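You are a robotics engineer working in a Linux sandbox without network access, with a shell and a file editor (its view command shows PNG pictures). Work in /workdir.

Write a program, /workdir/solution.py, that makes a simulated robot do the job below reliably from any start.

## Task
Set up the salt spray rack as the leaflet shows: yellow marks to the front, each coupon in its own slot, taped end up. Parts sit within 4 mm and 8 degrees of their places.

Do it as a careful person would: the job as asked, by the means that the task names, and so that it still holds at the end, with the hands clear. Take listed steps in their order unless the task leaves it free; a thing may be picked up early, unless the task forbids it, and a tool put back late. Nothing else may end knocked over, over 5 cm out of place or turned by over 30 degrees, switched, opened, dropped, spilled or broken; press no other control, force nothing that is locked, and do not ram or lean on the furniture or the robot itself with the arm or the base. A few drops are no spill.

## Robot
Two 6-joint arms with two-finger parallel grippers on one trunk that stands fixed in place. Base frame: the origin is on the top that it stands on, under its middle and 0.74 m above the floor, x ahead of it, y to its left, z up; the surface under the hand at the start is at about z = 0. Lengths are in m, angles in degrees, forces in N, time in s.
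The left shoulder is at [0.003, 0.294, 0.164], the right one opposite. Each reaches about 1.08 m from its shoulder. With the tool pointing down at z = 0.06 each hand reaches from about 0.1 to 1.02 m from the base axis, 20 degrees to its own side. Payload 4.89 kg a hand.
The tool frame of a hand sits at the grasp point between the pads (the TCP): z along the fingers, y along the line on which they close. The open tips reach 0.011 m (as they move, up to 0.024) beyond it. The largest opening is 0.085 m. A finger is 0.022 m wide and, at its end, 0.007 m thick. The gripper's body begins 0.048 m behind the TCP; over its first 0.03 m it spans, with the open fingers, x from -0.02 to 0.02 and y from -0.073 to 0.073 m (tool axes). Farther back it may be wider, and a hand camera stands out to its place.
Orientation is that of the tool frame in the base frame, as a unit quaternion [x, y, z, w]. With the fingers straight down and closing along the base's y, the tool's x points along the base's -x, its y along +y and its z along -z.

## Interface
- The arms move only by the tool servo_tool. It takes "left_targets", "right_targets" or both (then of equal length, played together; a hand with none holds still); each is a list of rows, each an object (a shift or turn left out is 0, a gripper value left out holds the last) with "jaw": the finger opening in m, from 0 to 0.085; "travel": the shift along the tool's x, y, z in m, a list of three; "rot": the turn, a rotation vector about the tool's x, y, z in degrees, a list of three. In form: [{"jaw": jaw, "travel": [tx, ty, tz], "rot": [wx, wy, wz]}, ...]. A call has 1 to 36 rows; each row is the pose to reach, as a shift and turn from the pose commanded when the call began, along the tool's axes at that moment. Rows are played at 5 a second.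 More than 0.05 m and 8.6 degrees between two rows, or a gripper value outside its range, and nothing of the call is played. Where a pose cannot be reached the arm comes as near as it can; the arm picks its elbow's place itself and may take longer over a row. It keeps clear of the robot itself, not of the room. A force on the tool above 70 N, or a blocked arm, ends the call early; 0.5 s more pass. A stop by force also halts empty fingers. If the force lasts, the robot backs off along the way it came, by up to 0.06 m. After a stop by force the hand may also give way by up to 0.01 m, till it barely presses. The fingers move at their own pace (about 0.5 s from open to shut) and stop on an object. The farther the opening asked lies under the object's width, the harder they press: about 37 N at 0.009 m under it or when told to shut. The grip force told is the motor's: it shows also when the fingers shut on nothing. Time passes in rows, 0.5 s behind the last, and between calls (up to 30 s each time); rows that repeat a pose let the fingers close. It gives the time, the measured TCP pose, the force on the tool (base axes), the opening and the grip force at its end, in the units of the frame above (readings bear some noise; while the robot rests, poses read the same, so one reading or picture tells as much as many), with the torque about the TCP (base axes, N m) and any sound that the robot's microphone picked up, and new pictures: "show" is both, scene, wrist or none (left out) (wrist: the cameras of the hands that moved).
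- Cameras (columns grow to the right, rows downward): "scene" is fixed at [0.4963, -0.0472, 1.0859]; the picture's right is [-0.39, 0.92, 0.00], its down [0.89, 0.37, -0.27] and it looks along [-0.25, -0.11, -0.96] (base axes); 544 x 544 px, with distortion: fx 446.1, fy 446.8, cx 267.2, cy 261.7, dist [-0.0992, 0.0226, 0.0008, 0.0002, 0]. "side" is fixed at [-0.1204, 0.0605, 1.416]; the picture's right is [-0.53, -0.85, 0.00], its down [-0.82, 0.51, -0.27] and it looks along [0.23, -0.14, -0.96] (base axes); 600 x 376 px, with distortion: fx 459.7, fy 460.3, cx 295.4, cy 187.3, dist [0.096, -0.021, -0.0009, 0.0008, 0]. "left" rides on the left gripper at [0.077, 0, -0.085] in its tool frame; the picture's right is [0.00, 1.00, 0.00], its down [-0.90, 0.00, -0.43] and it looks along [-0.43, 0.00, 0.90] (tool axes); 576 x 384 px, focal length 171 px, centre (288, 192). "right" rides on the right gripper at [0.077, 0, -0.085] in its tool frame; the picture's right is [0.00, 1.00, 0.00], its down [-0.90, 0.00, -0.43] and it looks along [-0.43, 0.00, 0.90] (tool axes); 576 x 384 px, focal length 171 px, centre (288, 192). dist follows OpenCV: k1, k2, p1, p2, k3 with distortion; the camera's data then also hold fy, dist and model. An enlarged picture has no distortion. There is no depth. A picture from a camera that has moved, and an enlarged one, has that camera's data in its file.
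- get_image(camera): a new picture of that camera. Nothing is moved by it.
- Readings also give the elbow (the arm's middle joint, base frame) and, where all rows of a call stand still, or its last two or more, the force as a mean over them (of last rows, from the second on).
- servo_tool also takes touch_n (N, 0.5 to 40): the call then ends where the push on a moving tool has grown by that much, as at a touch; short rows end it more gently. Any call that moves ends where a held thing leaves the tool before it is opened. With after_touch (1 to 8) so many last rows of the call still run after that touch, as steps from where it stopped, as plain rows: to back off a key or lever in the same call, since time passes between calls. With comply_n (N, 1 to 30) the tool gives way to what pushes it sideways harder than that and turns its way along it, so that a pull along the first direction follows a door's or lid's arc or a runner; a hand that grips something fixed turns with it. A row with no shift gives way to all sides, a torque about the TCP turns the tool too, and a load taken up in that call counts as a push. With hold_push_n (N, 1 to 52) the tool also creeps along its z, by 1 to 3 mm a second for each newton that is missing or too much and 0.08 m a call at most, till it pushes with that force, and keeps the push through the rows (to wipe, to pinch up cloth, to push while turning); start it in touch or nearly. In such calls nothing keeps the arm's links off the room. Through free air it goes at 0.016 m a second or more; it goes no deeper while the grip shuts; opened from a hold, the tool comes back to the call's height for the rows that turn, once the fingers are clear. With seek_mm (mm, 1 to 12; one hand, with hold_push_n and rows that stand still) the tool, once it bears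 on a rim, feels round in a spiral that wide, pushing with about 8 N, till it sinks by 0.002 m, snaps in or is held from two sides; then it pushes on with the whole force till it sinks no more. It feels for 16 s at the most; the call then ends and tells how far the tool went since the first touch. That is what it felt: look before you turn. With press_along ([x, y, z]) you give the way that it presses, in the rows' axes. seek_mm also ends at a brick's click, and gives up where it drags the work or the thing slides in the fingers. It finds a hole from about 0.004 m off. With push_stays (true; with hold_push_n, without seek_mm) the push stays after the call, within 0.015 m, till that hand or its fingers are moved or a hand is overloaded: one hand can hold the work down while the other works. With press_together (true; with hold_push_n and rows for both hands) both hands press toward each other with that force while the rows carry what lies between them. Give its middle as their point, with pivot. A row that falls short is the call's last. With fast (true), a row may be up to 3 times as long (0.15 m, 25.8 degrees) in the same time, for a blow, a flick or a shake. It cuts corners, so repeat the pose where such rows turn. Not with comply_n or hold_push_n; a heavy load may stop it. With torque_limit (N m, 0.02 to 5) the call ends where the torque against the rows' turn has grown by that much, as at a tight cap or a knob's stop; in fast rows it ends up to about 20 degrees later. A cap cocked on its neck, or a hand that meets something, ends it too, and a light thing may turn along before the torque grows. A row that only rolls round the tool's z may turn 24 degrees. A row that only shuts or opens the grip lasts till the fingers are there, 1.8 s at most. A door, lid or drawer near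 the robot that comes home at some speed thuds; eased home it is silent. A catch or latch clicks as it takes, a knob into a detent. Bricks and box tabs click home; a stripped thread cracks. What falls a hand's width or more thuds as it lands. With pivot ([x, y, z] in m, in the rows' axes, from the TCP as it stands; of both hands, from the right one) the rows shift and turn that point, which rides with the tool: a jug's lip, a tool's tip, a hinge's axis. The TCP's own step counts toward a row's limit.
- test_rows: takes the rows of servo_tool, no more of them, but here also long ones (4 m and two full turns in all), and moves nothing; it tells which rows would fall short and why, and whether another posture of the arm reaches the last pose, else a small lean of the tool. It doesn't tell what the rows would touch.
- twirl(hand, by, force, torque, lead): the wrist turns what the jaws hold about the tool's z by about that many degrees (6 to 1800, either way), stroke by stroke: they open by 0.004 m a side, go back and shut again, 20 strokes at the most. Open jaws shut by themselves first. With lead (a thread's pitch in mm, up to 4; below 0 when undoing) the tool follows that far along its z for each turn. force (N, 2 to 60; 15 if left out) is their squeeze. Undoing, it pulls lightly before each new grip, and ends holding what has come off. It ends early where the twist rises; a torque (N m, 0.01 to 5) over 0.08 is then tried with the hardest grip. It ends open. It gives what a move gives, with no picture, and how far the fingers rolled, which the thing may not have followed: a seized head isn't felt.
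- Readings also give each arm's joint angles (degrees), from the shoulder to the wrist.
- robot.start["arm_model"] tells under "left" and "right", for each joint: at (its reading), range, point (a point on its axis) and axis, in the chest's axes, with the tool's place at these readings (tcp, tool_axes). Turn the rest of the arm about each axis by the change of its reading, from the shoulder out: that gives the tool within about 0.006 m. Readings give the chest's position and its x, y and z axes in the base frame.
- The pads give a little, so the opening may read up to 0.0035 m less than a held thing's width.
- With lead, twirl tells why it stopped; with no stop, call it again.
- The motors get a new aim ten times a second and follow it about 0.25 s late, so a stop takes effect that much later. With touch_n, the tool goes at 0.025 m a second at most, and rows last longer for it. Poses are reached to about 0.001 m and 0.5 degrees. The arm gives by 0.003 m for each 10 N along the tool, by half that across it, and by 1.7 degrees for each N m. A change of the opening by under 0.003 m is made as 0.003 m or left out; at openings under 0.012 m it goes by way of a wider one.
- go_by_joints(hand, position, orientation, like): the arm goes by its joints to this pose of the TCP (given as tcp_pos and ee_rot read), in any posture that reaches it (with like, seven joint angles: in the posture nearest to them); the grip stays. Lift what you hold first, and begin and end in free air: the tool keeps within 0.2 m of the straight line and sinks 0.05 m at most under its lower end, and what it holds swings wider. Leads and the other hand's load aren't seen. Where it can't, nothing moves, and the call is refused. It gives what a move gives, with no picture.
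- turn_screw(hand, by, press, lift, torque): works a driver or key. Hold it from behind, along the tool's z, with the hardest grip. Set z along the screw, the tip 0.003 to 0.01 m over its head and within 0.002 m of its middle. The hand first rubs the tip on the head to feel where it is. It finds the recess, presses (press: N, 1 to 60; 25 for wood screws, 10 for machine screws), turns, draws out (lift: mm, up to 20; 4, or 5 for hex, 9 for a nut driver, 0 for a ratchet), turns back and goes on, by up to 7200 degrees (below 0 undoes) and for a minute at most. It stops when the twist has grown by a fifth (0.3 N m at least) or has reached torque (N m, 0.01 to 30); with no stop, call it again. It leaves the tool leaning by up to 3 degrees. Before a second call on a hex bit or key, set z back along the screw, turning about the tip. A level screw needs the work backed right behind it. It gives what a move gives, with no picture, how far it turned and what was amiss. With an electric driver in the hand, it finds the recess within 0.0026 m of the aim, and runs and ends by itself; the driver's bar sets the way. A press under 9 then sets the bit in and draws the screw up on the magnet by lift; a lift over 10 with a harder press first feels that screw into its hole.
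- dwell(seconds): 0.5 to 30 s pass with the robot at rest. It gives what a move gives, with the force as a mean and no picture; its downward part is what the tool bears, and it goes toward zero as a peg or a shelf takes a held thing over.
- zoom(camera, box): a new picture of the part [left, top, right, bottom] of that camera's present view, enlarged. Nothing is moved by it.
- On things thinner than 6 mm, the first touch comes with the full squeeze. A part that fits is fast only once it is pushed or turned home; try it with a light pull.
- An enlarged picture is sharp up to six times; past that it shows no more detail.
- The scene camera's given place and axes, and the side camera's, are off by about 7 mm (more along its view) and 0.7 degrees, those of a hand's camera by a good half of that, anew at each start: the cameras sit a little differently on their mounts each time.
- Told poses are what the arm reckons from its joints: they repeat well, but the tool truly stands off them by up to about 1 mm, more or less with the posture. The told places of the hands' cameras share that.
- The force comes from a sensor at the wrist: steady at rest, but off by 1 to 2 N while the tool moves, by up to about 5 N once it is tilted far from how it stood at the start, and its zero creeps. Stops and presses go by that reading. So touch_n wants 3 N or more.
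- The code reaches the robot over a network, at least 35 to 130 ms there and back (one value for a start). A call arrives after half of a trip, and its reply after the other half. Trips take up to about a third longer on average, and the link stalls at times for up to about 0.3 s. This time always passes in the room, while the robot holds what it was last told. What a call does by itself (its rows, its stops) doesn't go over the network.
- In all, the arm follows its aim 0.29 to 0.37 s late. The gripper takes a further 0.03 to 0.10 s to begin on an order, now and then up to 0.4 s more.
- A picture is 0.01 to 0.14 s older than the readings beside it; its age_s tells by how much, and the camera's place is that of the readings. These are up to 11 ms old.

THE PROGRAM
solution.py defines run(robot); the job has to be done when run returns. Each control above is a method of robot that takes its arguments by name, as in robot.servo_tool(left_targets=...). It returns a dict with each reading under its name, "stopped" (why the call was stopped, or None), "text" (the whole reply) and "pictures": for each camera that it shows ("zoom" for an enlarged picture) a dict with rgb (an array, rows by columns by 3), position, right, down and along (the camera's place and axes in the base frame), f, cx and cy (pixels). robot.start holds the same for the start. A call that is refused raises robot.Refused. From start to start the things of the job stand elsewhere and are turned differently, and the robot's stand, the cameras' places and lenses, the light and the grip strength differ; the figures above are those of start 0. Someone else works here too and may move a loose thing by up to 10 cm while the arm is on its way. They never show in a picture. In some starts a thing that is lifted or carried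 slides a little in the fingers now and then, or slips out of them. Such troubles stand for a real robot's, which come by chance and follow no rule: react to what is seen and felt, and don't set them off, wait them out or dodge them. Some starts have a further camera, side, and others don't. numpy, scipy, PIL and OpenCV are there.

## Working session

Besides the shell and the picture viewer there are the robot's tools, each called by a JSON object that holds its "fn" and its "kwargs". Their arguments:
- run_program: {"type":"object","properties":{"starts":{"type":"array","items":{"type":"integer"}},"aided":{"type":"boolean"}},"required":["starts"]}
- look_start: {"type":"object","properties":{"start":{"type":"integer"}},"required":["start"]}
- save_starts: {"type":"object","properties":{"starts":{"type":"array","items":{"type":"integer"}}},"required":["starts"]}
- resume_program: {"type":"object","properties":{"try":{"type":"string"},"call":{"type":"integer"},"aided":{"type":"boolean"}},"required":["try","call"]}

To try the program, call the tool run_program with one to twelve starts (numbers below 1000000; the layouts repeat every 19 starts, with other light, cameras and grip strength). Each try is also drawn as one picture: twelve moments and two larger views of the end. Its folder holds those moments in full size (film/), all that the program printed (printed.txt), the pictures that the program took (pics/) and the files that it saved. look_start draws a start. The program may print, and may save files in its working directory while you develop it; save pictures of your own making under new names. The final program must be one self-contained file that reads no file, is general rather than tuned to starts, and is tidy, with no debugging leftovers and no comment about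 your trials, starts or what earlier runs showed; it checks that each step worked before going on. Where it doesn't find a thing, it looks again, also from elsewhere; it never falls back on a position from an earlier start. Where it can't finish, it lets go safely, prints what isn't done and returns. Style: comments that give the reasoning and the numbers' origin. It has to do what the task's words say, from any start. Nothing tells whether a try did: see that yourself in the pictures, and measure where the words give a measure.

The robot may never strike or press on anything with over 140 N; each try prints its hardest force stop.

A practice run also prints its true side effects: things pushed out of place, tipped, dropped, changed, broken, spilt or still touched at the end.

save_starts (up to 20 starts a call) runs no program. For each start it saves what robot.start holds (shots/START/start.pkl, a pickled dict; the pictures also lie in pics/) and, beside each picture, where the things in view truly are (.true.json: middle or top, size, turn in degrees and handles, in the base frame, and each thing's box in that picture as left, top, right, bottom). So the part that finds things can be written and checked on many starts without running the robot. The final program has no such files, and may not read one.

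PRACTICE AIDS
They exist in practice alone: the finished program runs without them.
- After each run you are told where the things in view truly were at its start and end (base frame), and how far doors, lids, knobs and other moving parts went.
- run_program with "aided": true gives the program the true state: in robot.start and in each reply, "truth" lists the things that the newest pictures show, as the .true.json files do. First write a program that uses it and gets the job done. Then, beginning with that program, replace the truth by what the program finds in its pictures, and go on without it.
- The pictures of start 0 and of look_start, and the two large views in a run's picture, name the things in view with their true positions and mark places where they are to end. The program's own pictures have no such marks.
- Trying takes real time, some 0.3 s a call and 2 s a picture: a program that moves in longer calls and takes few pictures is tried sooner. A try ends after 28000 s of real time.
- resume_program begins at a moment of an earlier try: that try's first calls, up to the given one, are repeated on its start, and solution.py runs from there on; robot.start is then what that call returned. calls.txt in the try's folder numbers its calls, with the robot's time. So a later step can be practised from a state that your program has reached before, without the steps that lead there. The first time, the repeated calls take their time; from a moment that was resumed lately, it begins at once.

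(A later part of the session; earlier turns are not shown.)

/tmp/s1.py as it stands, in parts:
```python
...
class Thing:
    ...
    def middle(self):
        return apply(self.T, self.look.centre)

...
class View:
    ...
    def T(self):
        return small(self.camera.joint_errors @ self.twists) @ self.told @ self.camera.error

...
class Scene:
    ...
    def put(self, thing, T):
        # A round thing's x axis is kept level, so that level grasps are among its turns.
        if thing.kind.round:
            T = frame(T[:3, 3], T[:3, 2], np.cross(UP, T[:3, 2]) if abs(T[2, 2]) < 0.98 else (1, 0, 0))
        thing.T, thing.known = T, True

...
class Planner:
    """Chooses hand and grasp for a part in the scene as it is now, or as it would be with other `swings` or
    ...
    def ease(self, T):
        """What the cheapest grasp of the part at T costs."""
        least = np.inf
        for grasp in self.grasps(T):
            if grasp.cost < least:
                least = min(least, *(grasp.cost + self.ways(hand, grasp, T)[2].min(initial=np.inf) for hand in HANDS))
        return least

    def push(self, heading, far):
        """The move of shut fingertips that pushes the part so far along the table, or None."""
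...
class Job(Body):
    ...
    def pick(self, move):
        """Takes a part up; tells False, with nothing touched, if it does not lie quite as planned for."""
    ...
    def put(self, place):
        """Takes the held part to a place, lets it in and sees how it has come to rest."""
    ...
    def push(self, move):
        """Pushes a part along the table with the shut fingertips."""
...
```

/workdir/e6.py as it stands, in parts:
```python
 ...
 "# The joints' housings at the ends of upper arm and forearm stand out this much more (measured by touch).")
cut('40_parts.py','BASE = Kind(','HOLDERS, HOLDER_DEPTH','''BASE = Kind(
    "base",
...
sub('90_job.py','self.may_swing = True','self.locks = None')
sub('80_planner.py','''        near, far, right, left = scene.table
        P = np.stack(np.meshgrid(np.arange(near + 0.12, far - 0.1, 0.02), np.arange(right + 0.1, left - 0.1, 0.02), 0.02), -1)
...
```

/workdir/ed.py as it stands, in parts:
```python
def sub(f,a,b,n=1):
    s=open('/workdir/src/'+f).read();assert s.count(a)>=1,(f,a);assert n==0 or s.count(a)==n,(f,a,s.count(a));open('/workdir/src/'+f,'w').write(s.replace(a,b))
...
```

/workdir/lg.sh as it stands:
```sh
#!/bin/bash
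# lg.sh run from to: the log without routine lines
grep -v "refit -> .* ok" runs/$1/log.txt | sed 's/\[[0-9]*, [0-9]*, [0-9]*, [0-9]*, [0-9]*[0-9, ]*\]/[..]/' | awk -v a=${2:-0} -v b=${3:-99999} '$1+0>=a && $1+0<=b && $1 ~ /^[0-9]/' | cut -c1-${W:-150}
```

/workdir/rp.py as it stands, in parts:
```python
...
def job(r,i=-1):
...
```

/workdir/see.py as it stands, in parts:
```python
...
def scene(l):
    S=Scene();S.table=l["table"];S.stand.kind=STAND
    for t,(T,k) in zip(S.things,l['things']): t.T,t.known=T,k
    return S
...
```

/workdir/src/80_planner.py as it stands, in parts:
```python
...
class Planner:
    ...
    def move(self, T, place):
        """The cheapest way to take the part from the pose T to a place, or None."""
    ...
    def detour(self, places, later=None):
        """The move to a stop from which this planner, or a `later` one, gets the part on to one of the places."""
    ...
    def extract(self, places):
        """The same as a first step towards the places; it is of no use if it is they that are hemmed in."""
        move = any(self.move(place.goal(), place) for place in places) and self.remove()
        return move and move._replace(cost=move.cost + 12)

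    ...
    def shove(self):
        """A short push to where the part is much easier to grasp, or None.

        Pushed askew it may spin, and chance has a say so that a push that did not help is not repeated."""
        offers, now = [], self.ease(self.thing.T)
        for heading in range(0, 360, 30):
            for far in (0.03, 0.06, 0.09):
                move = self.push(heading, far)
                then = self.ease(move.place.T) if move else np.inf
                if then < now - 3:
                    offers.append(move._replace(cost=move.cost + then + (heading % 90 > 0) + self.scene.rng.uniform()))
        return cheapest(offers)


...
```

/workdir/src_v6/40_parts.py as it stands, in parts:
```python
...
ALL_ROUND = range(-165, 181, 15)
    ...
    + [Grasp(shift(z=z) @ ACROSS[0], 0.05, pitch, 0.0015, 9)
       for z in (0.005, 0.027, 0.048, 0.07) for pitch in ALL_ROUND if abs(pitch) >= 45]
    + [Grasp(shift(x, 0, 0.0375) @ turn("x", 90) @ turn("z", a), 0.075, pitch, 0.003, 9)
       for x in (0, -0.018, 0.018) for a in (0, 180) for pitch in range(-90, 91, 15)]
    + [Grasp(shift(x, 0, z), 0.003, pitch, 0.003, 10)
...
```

```bash
cd /workdir; cat src/75_body.py; cat src/10_geom.py | head -50
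```

```text
# ------------------------------------------------------------------ getting about and looking
# An empty hand travels 20 mm above whatever stands loose (79 mm at most), so that it does
# not matter if something has been moved there. Until the leaflet is found it stays above that.
OVER_LOOSE, OVER_LEAFLET = 0.1, 0.29
# A load is carried low and slowly (m a row), so that it does not get far if it slips out.
TRAVEL_STEP, CARRY_STEP = 0.045, 0.022
# At these angles of the first joint an arm faces the middle of the table, and has the mast in its way.
INWARD, BEFORE_MAST = 45, 106
# Postures with the hand high up, in which an arm can wait; at HOME it is over its own side.
PARKS = np.array([(q1, q2, q3, q2 + q3, 90, 0) for q1 in range(-150, BEFORE_MAST, 15)
                  for q2, q3 in ((0, 50), (0, 25), (-20, 70), (-40, 90), (-20, 95), (15, 40))], float)
HOME = np.array([0.0, -20, 70, 50, 90, 0])


class Grip:
    """What a hand holds. T is the tool's pose in the thing's frame; `plain` is whether it was well seen."""

    def __init__(self, hand, thing, width, T):
        self.hand, self.thing, self.width, self.T, self.plain = hand, thing, width, T, True


def at_large(hand, Q):
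    """Which postures have the hand neither behind the mast nor over the other shoulder, where it gets hemmed in."""
    X = skeleton(hand, Q)[0][:, :3, 3] * MIRROR[hand]
    return ((Q[:, 0] < BEFORE_MAST) & ((X[:, 0] > 0.03) | (X[:, 1] < -0.1))
            & (norm(X[:, :2] - ARM_FOOT[:2] * (1, -1)) > 0.22))


def patch(X, reach):
    """Points on a square of the table about X, at the height of things that lie on it."""
    return np.array([(X[0] + a, X[1] + b, 0.03) for a in (-reach, 0, reach) for b in (-reach, 0, reach)])


class Body(Arms):
    """The robot in its scene: it looks at things and finds its way round them."""

    def __init__(self, robot):
        super().__init__(robot)
        self.scene, self.grip = Scene(), None
        self.cameras = {hand: Camera(robot.start["pictures"][hand]) for hand in HANDS}
        self.busy = HANDS[0]  # the hand that travelled last
        self.coming = []  # the solids of the part that is being moved, as it is going to stand
        self.trail = []  # the hands that were driven, each with the corners of its way, last first
        # The shoulders stay as they are until it has been seen what stands near them.
        self.locks = {hand: self.joints(hand)[0] + np.array([-1.5, 1.5]) for hand in HANDS}

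    def call(self, name, **arguments):
        reply = super().call(name, **arguments)
        if self.grip:
            self.grip.thing.T = self.tool(self.grip.hand) @ inv(self.grip.T)
            if "left the tool" in (reply.get("stopped") or ""):
                name = self.grip.thing.name
                self.lose()
                raise Trouble(f"the {name} has slipped out")
        return reply

    def tool(self, hand):
        """The tool's true pose, as far as the errors of the joints are known."""
        return small(self.cameras[hand].joint_errors @ twists(hand, self.joints(hand))) @ super().tool(hand)

    def lose(self):
        """Opens the hand and takes its part to be somewhere on the table below."""
        grip, self.grip = self.grip, None
        grip.thing.T = grounded(grip.thing.look, grip.thing.T)
        self.set_jaw(grip.hand, grip.width + PLAY)

    def holds(self, hand):
        return self.grip is not None and self.grip.hand == hand

    def arm(self, hand, skin=0.0):
        return arm_solids(hand, self.joints(hand), hand_spheres(self.jaw(hand)), skin)

    def floor(self, hand):
        return 0 if self.holds(hand) else OVER_LOOSE if self.scene.leaflet.known else OVER_LEAFLET

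    def space(self, hand, alone=False):
        """The room that an arm has now; `alone` leaves the other arm out."""
        thing = load = None
        if self.holds(hand):
            thing = self.grip.thing
            load = np.column_stack([apply(inv(self.grip.T), thing.kind.spheres[:, :3]), thing.kind.spheres[:, 3]])
        solids, q = self.scene.obstacles(thing), self.joints(hand)
        return Space(hand, self.jaw(hand), solids, self.scene.table,
                     self.locks[hand] if self.locks else swing(hand, q, solids),
                     None if alone else self.joints(other(hand)), load)

    def swings(self, move=None):
        """How far each arm can swing now, or once a move has been made while the other arm waits inward."""
        postures, solids = {hand: self.joints(hand) for hand in HANDS}, self.scene.obstacles(move and move.thing)
        if move:
            postures[other(move.hand)][0] = np.clip(INWARD, *self.space(other(move.hand)).swing)
            postures[move.hand] = solve_arm(move.hand, move.put)[0]
            solids += move.place.solids()
        return {hand: swing(hand, postures[hand], solids) for hand in HANDS}

    def bar(self, hand):
        """The angle of the first joint behind which an arm would be shut in by the coming part, or by another."""
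        return swing(hand, np.array([INWARD, *self.joints(hand)[1:]]), self.scene.obstacles() + self.coming)[0]

    def drive(self, hand, q, detours=True):
        """Moves an arm into a posture; tells whether there was a way. It halts at each corner, not to cut it."""
        came = [corner for arm, corners in self.trail[:-9:-1] if arm == hand for corner in corners]
        space = self.space(hand)
        legs = space.route(self.joints(hand), q, self.floor(hand), detours, came)
        if not legs and self.holds(hand):
            space.margins = TIGHT_MARGINS
            legs = space.route(self.joints(hand), q, self.floor(hand), detours, came)
        step = CARRY_STEP if self.holds(hand) else TRAVEL_STEP
        if legs:
            self.trail.append((hand, [leg[0] for leg in legs[::-1]]))
        try:
            for leg in legs or []:
                self.follow(hand, skeleton(hand, stretch(leg, 0.004))[0], step, rest=2 * (leg is legs[-1]))
        except Short:
            return False
        return bool(legs)

    def parks(self, hand, poses):
        """Postures, best first, in which the other arm is high up and lets this one into the poses.

        It has to do so for the first two; for later ones it can still be moved."""
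        idle, now, bar = other(hand), self.joints(other(hand)), self.bar(other(hand))
        goals = solve_arm(hand, poses)
        goals = goals[~np.isnan(goals[:, 0])]
        Q = np.vstack([goals, stretch([self.joints(hand), *goals], 0.08)])

        def room(q):
            return Space(hand, self.jaw(hand), [], self.scene.table, neighbour=q).gaps(Q)[:, 2]

        wanted, parks = np.minimum(room(None), 0.03) - 0.005, [now] * bool(self.tool(idle)[2, 3] > 0.33)
        if parks and np.all(room(now) >= wanted) and now[0] > bar:
            return parks
        space = self.space(idle, alone=True)
        others = np.unique(space.swung(PARKS + [0, 0, 0, 0, 0, now[5]]), axis=0)
        parks = [(room(q), q) for q in [*parks, *others[space.roomy(others, OVER_LEAFLET)]]]
        parks.sort(key=lambda p: (max(np.max(wanted - p[0]), 0), p[1][0] < bar, norm((p[1] - now) * SWEEP)))
        return [q for rooms, q in parks if np.all((rooms > np.minimum(wanted, -0.004))[:min(len(goals), 2)])][:6]

    def park(self, hand, postures):
        return any(np.array_equal(q, self.joints(hand)) or self.drive(hand, q, detours)
                   for detours, count in ((False, 6), (True, 2)) for q in postures[:count])

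    def travel(self, hand, T, then=()):
        """Takes a hand to the pose T, with room for the poses that come `then`; tells whether it got there."""
        q = solve_arm(hand, T)[0]
        if np.isnan(q).any():
            return False
        if self.holds(other(hand)):  # that arm is to stay as it is
            return self.drive(hand, q)
        self.busy = hand
        parks = self.parks(hand, [T, *then])
        if not parks and not self.holds(hand):  # a load may be what bars the other shoulder
            return False
        if self.park(other(hand), parks) and self.drive(hand, q):
            return True
        self.draw_back(hand)
        return self.park(other(hand), self.parks(hand, [T, *then])) and self.drive(hand, q)

    def draw_back(self, first):
        """Takes both arms HOME. Where they bar each other, they go back the way that they came."""
        def home(hand):
            return self.drive(hand, self.space(hand).swung(HOME + [0, 0, 0, 0, 0, self.joints(hand)[5]]))

        for hand, corners in self.trail[:-5:-1]:
            first_home = home(first)
            if home(other(first)) and (first_home or home(first)):
                break
            self.drive(hand, corners[-1])

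    def look(self, hand, points=None, margin=0.015):
        """A view through the hand's camera, enlarged to the points if any are given."""
        camera, tool = self.cameras[hand], self.tool(hand)
        part = camera.part(None if points is None else apply(inv(tool @ MOUNT), points), margin)
        picture = self.call("zoom", camera=hand, box=part)["pictures"]["zoom"]
        if tool[2, 3] > OVER_LEAFLET:
            camera.balance(picture)
        robot = (arm_solids(hand, self.joints(hand), [], 0.01)[:-1] + MAST
                 + self.arm(other(hand), 0.008)
                 + [Solid(tool @ shift(*s[:3]), (0, 0, 0), s[3], True) for s in hand_spheres(self.jaw(hand))[:-3]])
        return View(picture, camera, super().tool(hand), twists(hand, self.joints(hand)), robot)

    def effort(self, hand, Q):
        """How far it is to these postures (m); a change of hands counts as a metre, for the other has to make room."""
        return norm((Q - self.joints(hand)) * SWEEP) + (hand != self.busy)

    def around(self, points, distance, count, hands=HANDS, slopes=(45, 58, 72), subject=None, margin=0.015):
        """Up to `count` views of the points from `distance` away, from sides that are open and differ.

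        The sides are drawn anew each time, so that a second look shows something new."""
        rng, X = self.scene.rng, (points.min(0) + points.max(0)) / 2
        a, e = (np.radians(v).ravel() for v in np.meshgrid(np.arange(0, 360, 30) + rng.uniform(0, 30), slopes))
        sights = np.column_stack([np.cos(a) * np.cos(e), np.sin(a) * np.cos(e), -np.sin(e)])
        laden = self.arm(self.grip.hand) if self.grip else []
        near = [s for s in self.scene.hiding(subject) + FIXED + laden if s.distance(X) < distance]
        hidden = np.array([np.any([s.blocks(X - distance * d, points) for s in near], 0).mean() for d in sights])
        if subject and subject.kind in COUPONS:
            hidden += 0.6 * (1 - np.abs(sights @ subject.T[:3, 1])) ** 2
        # The points are put 15 degrees above the picture's middle, clear of the fingers.
        tools = np.array([frame(X - distance * d, d, np.cross(d, UP)) @ turn("z", roll) @ turn("x", -15) @ inv(MOUNT)
                          for d in sights for roll in (0, 90, 180, 270)])
        sights, cost = np.repeat(sights, 4, 0), np.repeat(5 * hidden, 4) + 1 + tools[:, 2, 2]
        Q, costs = {hand: solve_arm(hand, tools) for hand in hands}, {}
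        for hand in hands:
            space = self.space(hand, alone=True)
            space.solids += grown(laden, GUARD_OTHER + 0.025)  # that arm has still to move a little
            costs[hand] = np.where(space.roomy(Q[hand], self.floor(hand)) & at_large(hand, Q[hand]), cost, np.inf)
            costs[hand] += 5 * (Q[hand][:, 0] < self.bar(hand)) * bool(self.grip)
        views = []
        for _ in range(count + 2):
            total = {h: costs[h] + np.nan_to_num(self.effort(h, Q[h])) for h in hands}
            hand = min(hands, key=lambda h: total[h].min())
            i = total[hand].argmin()
            if len(views) == count or np.isinf(total[hand][i]):
                break
            if self.jaw(hand) < 0.05:
                self.set_jaw(hand, 0.06)
            if self.travel(hand, tools[i]):
                views.append(self.look(hand, points, margin))
            costs[hand][i] = np.inf
            for h in hands:
                costs[h] += 3 * np.exp(-(angle(sights, sights[i]) / (0.7 * (90 - np.mean(slopes)) + 12)) ** 2)
        return views

    def sweep(self, times=2, views=()):
        """Adds views from high up until each spot of the table has been seen so many times, or cannot be."""
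        X = grid(self.scene.table + (0.02, 0, 0.02, 0), 0.05, 0.03)
        views, things, offers = list(views), self.scene.leaflet.solids() if self.scene.leaflet.known else [], []

        def worth(eye, seen):  # beyond half a metre things get too small
            return seen * np.minimum(0.5 / norm(X - eye), 1) ** 2

        for hand in HANDS:
            space = self.space(hand, alone=True)
            Q = space.draw(self.scene.rng, 1500)
            Q = Q[(np.abs(skeleton(hand, Q)[0][:, 2, 3] - 0.37) < 0.12) & at_large(hand, Q)]
            fixed = things + MAST + arm_solids(other(hand), self.joints(other(hand)), [], 0.01)[:3]
            for q in Q[space.roomy(Q, self.floor(hand))][:120]:
                tool = skeleton(hand, q)[0][0]
                eye, (x, y, z) = (tool @ MOUNT)[:3, 3], apply(inv(tool @ MOUNT), X).T
                seen = (np.abs(x) < z) & (y > -z) & (y < 0.15 * z)  # the part of the picture above the fingers
                for s in fixed + arm_solids(hand, q, [], 0.01)[:5]:
                    seen[seen] = ~s.blocks(eye, X[seen])
                offers.append((hand, q, tool, eye, worth(eye, seen)))
        need = times - sum(worth(view.T[:3, 3], view.sees(X, things)) for view in views) + np.zeros(len(X))
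        for _ in range(16):
            gains = [np.minimum(need.clip(0), offer[4]).sum() for offer in offers]
            if max(gains, default=0) < 6:
                break
            efforts = [2 + self.effort(*offer[:2]) for offer in offers]
            hand, _, tool, eye, shown = offers.pop(np.argmax(np.divide(gains, efforts)))
            if self.travel(hand, tool):
                views.append(self.look(hand, X[shown > 0], 0.03))
                need -= worth(eye, views[-1].sees(X, things))
                offers = [offer for offer in offers if norm(offer[3] - eye) > 0.06]
        return views
"""Sets up the salt spray rack as its leaflet shows.

1. The hand cameras sweep the table. Things are found by their colours and measured by fitting their
   edges, which also tells how the two cameras truly sit.
2. In the leaflet's order (combs, coupons from the back row to the front, collectors, funnels) each part
   gets the hand and grasp that have room at both ends. It is measured again before it is gripped and in
   the fingers, is let into its seat by touch, and is looked at once it has been let go.
3. A part that has moved or slipped out is searched for and taken up as it lies, if need be by way of a
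   stop on the table. At the end the rack is looked over from all sides.
"""
from collections import Counter, namedtuple
from contextlib import suppress
from copy import copy
from functools import cached_property

import cv2
import numpy as np
from scipy.optimize import linear_sum_assignment
from scipy.spatial.transform import Rotation

# ------------------------------------------------------------------ poses
# A pose is a 4 x 4 matrix; lengths are in m, angles in degrees.


def pose(p=(0, 0, 0), R=None):
    T = np.eye(4)
    T[:3, 3] = p
    if R is not None:
        T[:3, :3] = R
    return T


def shift(x=0.0, y=0.0, z=0.0):
    return pose((x, y, z))


def turn(axis, angle):
    return pose(R=Rotation.from_euler(axis, angle, degrees=True).as_matrix())


def flat(x, y, yaw, z=0.0):
    """The pose of something that stands upright."""
    return shift(x, y, z) @ turn("z", yaw)


def small(v):
    """The pose for a shift v[:3] and a rotation vector v[3:] (radians)."""
    return pose(v[:3], cv2.Rodrigues(np.asarray(v[3:6], float))[0])
```

```bash
cd /workdir; cat rp.py; cat ed.py; cat dbg4.py; cat ds.py; cat mk.sh; cat an.sh; ls runs 2>/dev/null | tail -3; ls
```

```text
# rebuilds the job from a logged picture: rp.job(run, index)
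import os,sys,pickle,time
from dev import *
os.environ['DEVLOG']='/tmp/x.txt';G={'__name__':'x'}
exec(open('solution.py').read(),G);globals().update({k:v for k,v in G.items() if k not in('start','truth','__name__')})
def job(r,i=-1):
    l=pickle.load(open(f'runs/{r}/log.pkl','rb'))[i]
    class R: pass
    R.start=start(0);j=G['_D']['job']=Job(R);s=j.scene;s.table=l['table'];s.stand.kind=STAND;j.locks=None
    for h in HANDS:
        T=skeleton(h,l['q'][h])[0][0];j.state[h+'_joint angles']=np.insert(l['q'][h],2,0);j.state[h+'_tcp_pos']=T[:3,3];j.state[h+'_ee_rot']=Rotation.from_matrix(T[:3,:3]).as_quat()
    for t,(T,k) in zip(s.things,l['things']): t.T,t.known=T,T is not None
    for p in j.places:
        for t in s.parts:
            if t.kind is p.kind and p.ready() and within(t.kind,t.T,p.rest(),.004,7): p.part=t
    return j
def sub(f,a,b,n=1):
    s=open('/workdir/src/'+f).read();assert s.count(a)>=1,(f,a);assert n==0 or s.count(a)==n,(f,a,s.count(a));open('/workdir/src/'+f,'w').write(s.replace(a,b))
def cut(f,a,b,new):
    s=open('/workdir/src/'+f).read();i=s.index(a);j=s.index(b,i) if b else len(s);open('/workdir/src/'+f,'w').write(s[:i]+new+s[j:])

def inject(j):
    # lets go of some parts on their way, to practise taking them up again
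    rng = np.random.default_rng(int(abs(j.tool('left')[0, 3]) * 1e6)); put = Job.put; done = set()
    def put2(s, place):
        t = s.grip.thing
        if place in s.places and t not in done and rng.uniform() < (0.55 if t.kind in COUPONS else 0.3):
            hand = s.grip.hand; tools, Q, cost = Planner(s, t, s.failed).ways(hand, s.grip, place.goal())
            if len(tools):
                A, B = s.tool(hand), shift(z=.04) @ tools[cost.argmin()]
                T = between(A, B, rng.uniform(0.15, 0.9))
                for _ in range(12):
                    q = solve_arm(hand, T)
                    if not np.isnan(q).any() and s.space(hand, True).gaps(q)[0, :3].min() > .012:
                        if s.travel(hand, T):
                            done.add(t); _say('INJECT drop', t.name, _err(t)); s.lose(); raise Trouble('injected')
                        break
                    T = shift(z=.01) @ T
        done.add(t)
        return put(s, place)
    Job.put = put2
# how often a dropped part cannot be taken: ds.py n kind... | ds.py list n:kind ...
from drop import *
D=pickle.load(open('drops.pkl','rb'))
def world2(n,name):
    j,t,p,rng=setup(n,name);j.scene.put(t,D[n,name]);return j,t,[p]
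def one(a):
    j,t,own=world2(*a);P=Planner(j,t,j.failed);t0=time.time()
    if t.middle()[2]>.2 or t.middle()[0]<j.scene.table[0]: return 'skip',a[0]
    m=P.direct(own) or P.detour(own)
    r='ok' if m else 'NONE'
    if not m and hasattr(P,'extract') and P.extract(own): r='EXTRACT'
    if r=='NONE' and P.shove(): r='SHOVE'
    if m and m.cost>14: r='dear'
    X=apply(t.T,cloud(t.kind))
    near=[o.name for o in j.scene.known(t) if min(x.distance(X).min() for x in o.solids())<.001]+[n for n,S in(('mast',MAST),('foot',FEET['left']+FEET['right'])) if min(x.distance(X).min() for x in S)<.001]
    return r,a[0],near,'ease',round(P.ease(t.T),1),(t.middle()*1e3).round().astype(int).tolist(),t.T[2,:3].round(2).tolist(),round(time.time()-t0)
if __name__=='__main__':
    from multiprocessing import Pool
    if sys.argv[1]=='list': jobs=[('list',[(int(a.split(':')[0]),a.split(':')[1]) for a in sys.argv[2:]])]
    else: jobs=[(name,[(n,name) for n in range(int(sys.argv[1]))]) for name in sys.argv[2:]]
    for name,A in jobs:
        with Pool(2) as p: R=p.map(one,A,1)
        print(name,Counter(r[0] for r in R));[print('  ',*r) for r in R if name=='list' or r[0] not in('ok','dear','skip')];sys.stdout.flush()
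#!/bin/bash
# mk.sh [extra files]: builds solution.py
cd /workdir && cat src/*.py "$@" > solution.py && python3 -c "import ast;ast.parse(open('solution.py').read())" && wc -l solution.py
#!/bin/bash
# an.sh RUN...: the unusual lines of logs
for r in "$@"; do echo "== $r"; grep -E "TROUBLE|STOP|HEARD|GONE|SLID|NOT |FAILED|REPLAN|DETOUR|ASIDE|TOUCH|NO ROUTE|search |witness|judge False|END|Error|insert (False|True short by (1[0-9]|[2-9][0-9]))" runs/$r/log.txt | sed 's/\[[0-9]*, [0-9]*, [0-9]*, [0-9]*, [0-9]*[0-9, ]*\]/[..]/; s/  */ /g' | cut -c1-${W:-125}; done
026_start3815
026_start3816
026_start3817
E12r.pkl
aid1.py
an.sh
cal1.py
cal2.py
cal3.py
cal4.py
cal5.py
cal6.py
cal7.py
chk.py
chk2.py
chk3.py
chk4.py
col1.py
dbg1.py
dbg2.py
dbg3.py
dbg4.py
dev.py
devtail.py
drop.py
drops.pkl
ds.py
e1.py
e1fit.pkl
e2.py
e3.py
e4.py
e4b.py
e5.py
e6.py
ed.py
exp_common.py
f2.py
f3.py
f4.py
fake.py
fake2.py
fd.py
feas.py
fitdims.py
fs.py
gd.py
gs.py
gs2.py
hb.pkl
hb.py
hb2.py
hb3.py
hb4.py
lay.py
lf.py
lf2.py
lf3.py
lf4.py
lg.sh
looks_tmp.py
mk.sh
mont.py
nr.py
nr2.py
o1.txt
o2.txt
o3.txt
paints.pkl
pf.py
pf2.py
pics
rb.pkl
rb.py
rb2.py
rb3.py
rp.py
runs
see.py
see2.py
shots
solution.py
src
src_old
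src_v2
src_v3
src_v4
src_v5
src_v6
start0
sv.py
t1.py
t10.py
t11.py
t12.py
t13.py
t14.py
t15.py
t16.py
t2.py
t3.py
t4.py
t5.py
t6.py
t7.py
t8.py
t9.pkl
t9.py
tab.py
tables.pkl
tb.py
v
vd.py
wb.py
why.py
why2.py
```

```bash
cd /workdir; export OMP_NUM_THREADS=1; cp -r src src_v7; cat > /tmp/q1.py <<'E'
import sys; sys.path.insert(0,'/workdir')
from rp import *
j=job('026_start3817',78)
for t in j.scene.things: print(t.name,(t.middle()*1e3).round().astype(int),t.T[2,:3].round(2))
t=[x for x in j.scene.parts if x.name=='red'][0]
P=Planner(j,t,j.failed); t0=time.time()
print(len(t.kind.grasps),P.ease(t.T),time.time()-t0)
print([ (h,f) for h in range(0,360,30) for f in (.03,.06,.09) if P.push(h,f)])
E
python3 /tmp/q1.py; ./lg.sh 026_start3817 | tail -40 | cut -c1-160
```

```text
leaflet [578  37 130] [0. 0. 1.]
base [170 245  17] [0. 0. 1.]
stand [395 490  10] [0. 0. 1.]
rest [ 410 -160   17] [0. 0. 1.]
comb [215 249  31] [0. 0. 1.]
comb [126 241  31] [0. 0. 1.]
funnel [315  74  36] [0. 0. 1.]
funnel [136  75  36] [0. 0. 1.]
collector [ 272 -115   37] [0. 0. 1.]
collector [258 -10  37] [0. 0. 1.]
red [203 334  11] [ 0.4  0.9 -0. ]
purple [211 289  58] [ 0.  -0.4  0.9]
black [361 505  41] [0.  0.1 1. ]
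nickel [460 552  42] [ 0. -0.  1.]
brass [426 477  41] [ 0. -0.  1.]
green [330 429  41] [-0.  0.  1.]
411 inf 1.4234507083892822
[(270, 0.03), (270, 0.06)]
1080.2  search red call 469
1094.1   find -> red True 0.58 [152, 153, 154] [203, 334, 10] tilt 89 yaw 95 ERR [ 0.4  0.1 -0.6] true tilt 90 yaw 95 
1094.1   inspect red
1106.5    find -> red True 0.73 [155, 156, 157] [204, 334, 11] tilt 90 yaw 95 ERR [ 0.6  0.  -0.4] true tilt 90 yaw 95 
1106.5   inspect -> True [204, 334, 11] tilt 90 yaw -85 ERR [ 0.6  0.  -0.4] true tilt 90 yaw 95 
1106.5  search -> True [204, 334, 11] tilt 90 yaw -85 ERR [ 0.6  0.  -0.4] true tilt 90 yaw 95 [3s]
1106.5  detour -> red None 
1106.5  inspect red
1121.3   find -> red True 0.61 [158, 159, 160] [204, 334, 11] tilt 90 yaw 95 ERR [ 0.5 -0.1 -0.1] true tilt 90 yaw 95 
1121.3  inspect -> True [204, 334, 11] tilt 90 yaw -85 ERR [ 0.5 -0.1 -0.1] true tilt 90 yaw 95 
1121.3  shove -> SHOVE red None [3s]
1121.3  TROUBLE there is no red that can be taken
1121.3  recover call 489
1130.3  search red call 491
1144.4   find -> red True 0.59 [161, 162, 163] [203, 334, 10] tilt 89 yaw 95 ERR [ 0.1  0.1 -0.7] true tilt 90 yaw 95 
1144.4   inspect red
1167.8    find -> red True 0.66 [164, 165, 166] [203, 334, 10] tilt 90 yaw 95 ERR [ 0.4 -0.1 -0.8] true tilt 90 yaw 95 
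1167.8   inspect -> True [203, 334, 10] tilt 90 yaw -85 ERR [ 0.4 -0.1 -0.8] true tilt 90 yaw 95 
1167.8  search -> True [203, 334, 10] tilt 90 yaw -85 ERR [ 0.4 -0.1 -0.8] true tilt 90 yaw 95 [3s]
1167.8  detour -> red None 
1167.8  inspect red
1182.5   find -> red True 0.61 [167, 168, 169] [203, 334, 11] tilt 90 yaw -85 ERR [ 0.4 -0.2 -0.3] true tilt 90 yaw 95 
1182.5  inspect -> True [203, 334, 11] tilt 90 yaw -85 ERR [ 0.4 -0.2 -0.3] true tilt 90 yaw 95 
1182.5  shove -> SHOVE red None [3s]
1182.5  TROUBLE there is no red that can be taken
1182.5  recover call 514
1191.3  search red call 516
1205.5   find -> red True 0.63 [170, 171, 172] [203, 334, 10] tilt 89 yaw 95 ERR [ 0.5  0.2 -0.5] true tilt 90 yaw 95 
1205.5   inspect red
1225.2    find -> red True 0.56 [173, 174, 175] [203, 334, 11] tilt 90 yaw 95 ERR [ 0.4 -0.2 -0.4] true tilt 90 yaw 95 
1225.2   inspect -> True [203, 334, 11] tilt 90 yaw -85 ERR [ 0.4 -0.2 -0.4] true tilt 90 yaw 95 
1225.2  search -> True [203, 334, 11] tilt 90 yaw -85 ERR [ 0.4 -0.2 -0.4] true tilt 90 yaw 95 [3s]
1225.2  detour -> red None 
1225.2  inspect red
1238.8   find -> red True 0.70 [176, 177, 178] [203, 334, 11] tilt 90 yaw -85 ERR [0.3 0.1 0.1] true tilt 90 yaw 95 
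1238.8  inspect -> True [203, 334, 11] tilt 90 yaw -85 ERR [0.3 0.1 0.1] true tilt 90 yaw 95 
1238.8  shove -> SHOVE red None [3s]
1238.8  TROUBLE there is no red that can be taken
1238.8  recover call 537
1251.2  END calls 540 pics 179 cpu 259 real 1576
```

```bash
cd /workdir; export OMP_NUM_THREADS=1; cat > /tmp/e.py <<'E'
import sys; sys.path.insert(0,'/workdir')
from ed import *
sub('40_parts.py','''       for z in (0.005, 0.027, 0.048, 0.07) for pitch in ALL_ROUND if abs(pitch) >= 45]''','''       for z in np.linspace(0.005, 0.07, 7) for pitch in ALL_ROUND if abs(pitch) >= 45]''')
sub('40_parts.py','''       for x in (0, -0.018, 0.018) for a in (0, 180) for pitch in range(-90, 91, 15)]''','''       for x in np.linspace(-0.018, 0.018, 5) for a in (0, 180) for pitch in range(-90, 91, 15)]''')
sub('80_planner.py','''        """A short push to where the part is much easier to grasp, or None.
''','''        """A short push to where the part is much easier to grasp (any push, if it cannot be grasped now), or None.
''')
sub('80_planner.py','''                then = self.ease(move.place.T) if move else np.inf
''','''                then = min(self.ease(move.place.T), 100) if move else np.inf
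''')
E
python3 /tmp/e.py; ./mk.sh devtail.py; cat >> /tmp/q1.py <<'E'
own=[p for p in j.places if p.kind is t.kind]
print('detour',P.detour(own),'extract',P.extract(own))
m=P.shove(); print(m and (m.cost,m.hand,m.pick[:3,3],m.put[:3,3]))
E
python3 /tmp/q1.py | tail -8
```

```text
2517 solution.py
       [ 0. ,  0. ,  0. ,  1. ]]), place=<x.Place object at 0x7f9df5bab9d0>) extract Move(cost=np.float64(31.178993054064296), thing=<x.Thing object at 0x7f9e049b8e60>, hand='right', grasp=<x.Grasp object at 0x7f9df51daf20>, pick=array([[ 0.1, -1. , -0. ,  0.2],
       [-1. , -0.1,  0.1,  0.3],
       [-0.1, -0. , -1. ,  0. ],
       [ 0. ,  0. ,  0. ,  1. ]]), put=array([[-0.9,  0. ,  0.5,  0.5],
       [ 0. ,  1. , -0. ,  0.4],
       [-0.5,  0. , -0.9,  0. ],
       [ 0. ,  0. ,  0. ,  1. ]]), place=<x.Place object at 0x7f9df52252d0>)
None
```

```bash
cd /workdir; cat v/fake8_1004.txt | grep -nE "TROUBLE|NO ROUTE|pick|put |survey|END|draw" | cut -c1-150 | head -90
```

```text
1:   0.0  survey 
2:  43.5   drive -> NO ROUTE left [-126.3  -42.7  104.4   54.    71.1  139.5] [-92.1 -37.7 125.5  76.8  57.4  62.4] 
3:  48.4   drive -> NO ROUTE left [-123.   -20.2   70.1   50.1   89.9  139.2] [-92.1 -37.7 125.5  76.8  57.4  62.4] 
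4:  48.4   drive -> NO ROUTE left [-123.   -20.2   70.1   50.1   89.9  139.2] [-92.1 -43.6  96.8  46.3  67.4  60.3] 
5:  50.6   drive -> NO ROUTE left [-122.5  -20.    70.    50.    90.   139.2] [-92.1 -43.6  96.8  46.3  67.4  60.3] 
6:  50.6   drive -> NO ROUTE left [-122.5  -20.    70.    50.    90.   139.2] [-94.3 -42.8 118.9  78.5  58.2 159. ] 
7:  52.8   drive -> NO ROUTE left [-123.   -20.    70.    50.    90.   139.2] [-94.3 -42.8 118.9  78.5  58.2 159. ] 
8:  52.8   drive -> NO ROUTE left [-123.   -20.    70.    50.    90.   139.2] [-92.1 -40.5 101.8  60.7  55.5 145.3] 
9:  55.0   drive -> NO ROUTE left [-122.5  -20.    70.    50.    90.   139.2] [-92.1 -40.5 101.8  60.7  55.5 145.3] 
10:  55.0   drive -> NO ROUTE left [-122.5  -20.    70.    50.    90.   139.2] [-92.1 -28.1 130.1 105.2  56.4 -38. ] 
11:  57.2   drive -> NO ROUTE left [-123.   -20.    70.    50.    90.   139.2] [-92.1 -28.1 130.1 105.2  56.4 -38. ] 
12:  57.2   drive -> NO ROUTE left [-123.   -20.    70.    50.    90.   139.2] [-92.1 -32.7 101.6  49.9  64.5 -83.3] 
13:  59.4   drive -> NO ROUTE left [-122.5  -20.    70.    50.    90.   139.2] [-92.1 -32.7 101.6  49.9  64.5 -83.3] 
14:  59.4   drive -> NO ROUTE left [-122.5  -20.    70.    50.    90.   139.2] [-119.   -43.4  126.1   60.7   63.2  114.8] 
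15:  61.6   drive -> NO ROUTE left [-123.   -20.    70.    50.    90.   139.2] [-119.   -43.4  126.1   60.7   63.2  114.8] 
16:  61.6   drive -> NO ROUTE left [-123.   -20.    70.    50.    90.   139.2] [-92.1 -42.9 113.2  89.2  56.  132.1] 
17:  63.8   drive -> NO ROUTE left [-122.5  -20.    70.    50.    90.   139.2] [-92.1 -42.9 113.2  89.2  56.  132.1] 
18:  63.8   drive -> NO ROUTE left [-122.5  -20.    70.    50.    90.   139.2] [-92.1 -42.2 110.7  69.4  67.8  57.6] 
19:  66.0   drive -> NO ROUTE left [-123.   -20.    70.    50.    90.   139.2] [-92.1 -42.2 110.7  69.4  67.8  57.6] 
20:  66.0   drive -> NO ROUTE left [-123.   -20.    70.    50.    90.   139.2] [-92.1 -42.3 120.8  46.9  69.  156.8] 
21:  68.2   drive -> NO ROUTE left [-122.5  -20.    70.    50.    90.   139.2] [-92.1 -42.3 120.8  46.9  69.  156.8] 
22:  68.2   drive -> NO ROUTE left [-122.5  -20.    70.    50.    90.   139.2] [-92.1 -35.1 128.7  62.8  55.2 -75.9] 
23:  70.4   drive -> NO ROUTE left [-123.   -20.    70.    50.    90.   139.2] [-92.1 -35.1 128.7  62.8  55.2 -75.9] 
24: 106.8  survey -> table [-0.05, 0.745, -0.52, 0.815] left [0. 0. 0. 0. 0. 0.] [0 0 0 0 0] right [0. 0. 0. 0. 0. 0.] [0 0 0 0 0]
41: 106.8  pick comb right cost 1.7 g3 w58 lean 0/0  call 52
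44: 121.1  put comb  call 59
48: 142.1  put -> filled 
49: 142.1  pick comb right cost 1.8 g3 w58 lean 0/0  call 67
52: 156.2  put comb  call 74
56: 171.5  put -> filled 
57: 171.5  pick red right cost 0.4 g8 w50 lean 0/20  call 83
60: 184.5  put red  call 91
64: 199.2  put -> filled 
65: 199.2  pick purple right cost 0.8 g8 w50 lean 0/20  call 100
66: 200.1   drive -> NO ROUTE left [-150.3  -20.    69.9   49.9   89.9  138.9] [ 45.  -20.   70.   50.   90.  138.9] [3s]
67: 200.1   drive -> NO ROUTE left [-150.3  -20.    69.9   49.9   89.9  138.9] [ 45.    0.   50.   50.   90.  138.9] [3s]
70: 227.9  put purple  call 113
74: 242.9  put -> filled 
75: 242.9  pick nickel left cost 0.9 g8 w50 lean 0/20  call 121
78: 260.5  put nickel  call 129
82: 274.9  put -> filled 
83: 274.9  pick black left cost 1.5 g6 w50 lean 20/0  call 137
86: 288.9  put black  call 145
90: 303.5  put -> filled 
91: 303.5  pick green right cost 0.5 g8 w50 lean 0/20  call 153
94: 320.3  put green  call 161
98: 335.6  put -> filled 
99: 335.6  pick brass right cost 0.6 g8 w50 lean 0/20  call 170
102: 350.3  put brass  call 179
106: 372.5  put -> filled 
107: 372.5  pick collector right cost 0.2 g3 w32 lean 0/0  call 189
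110: 385.1  put collector  call 197
114: 393.8  put -> filled 
115: 393.8  pick collector right cost 0.4 g3 w32 lean 0/0  call 204
118: 408.1  put collector  call 213
122: 429.0  put -> filled 
123: 429.0  pick funnel right cost 0.4 g10 w56 lean 0/0  call 222
126: 442.0  put funnel  call 230
130: 451.5  put -> filled 
131: 451.5  pick funnel left cost 0.9 g10 w56 lean 0/0  call 237
132: 452.4   TROUBLE there is no way to the funnel
134: 457.2  pick funnel left cost 1.8 g11 w56 lean 15/15  call 241
137: 475.9  put funnel  call 252
141: 490.0  put -> filled 
145: 511.1  END calls 266 pics 120 cpu 21 real 22
```

```bash
cd /workdir; ./mk.sh devtail.py dbg4.py; grep -c "Not in place" o1.txt; wc -l o1.txt
```

```text
2538 solution.py
0
43 o1.txt
```

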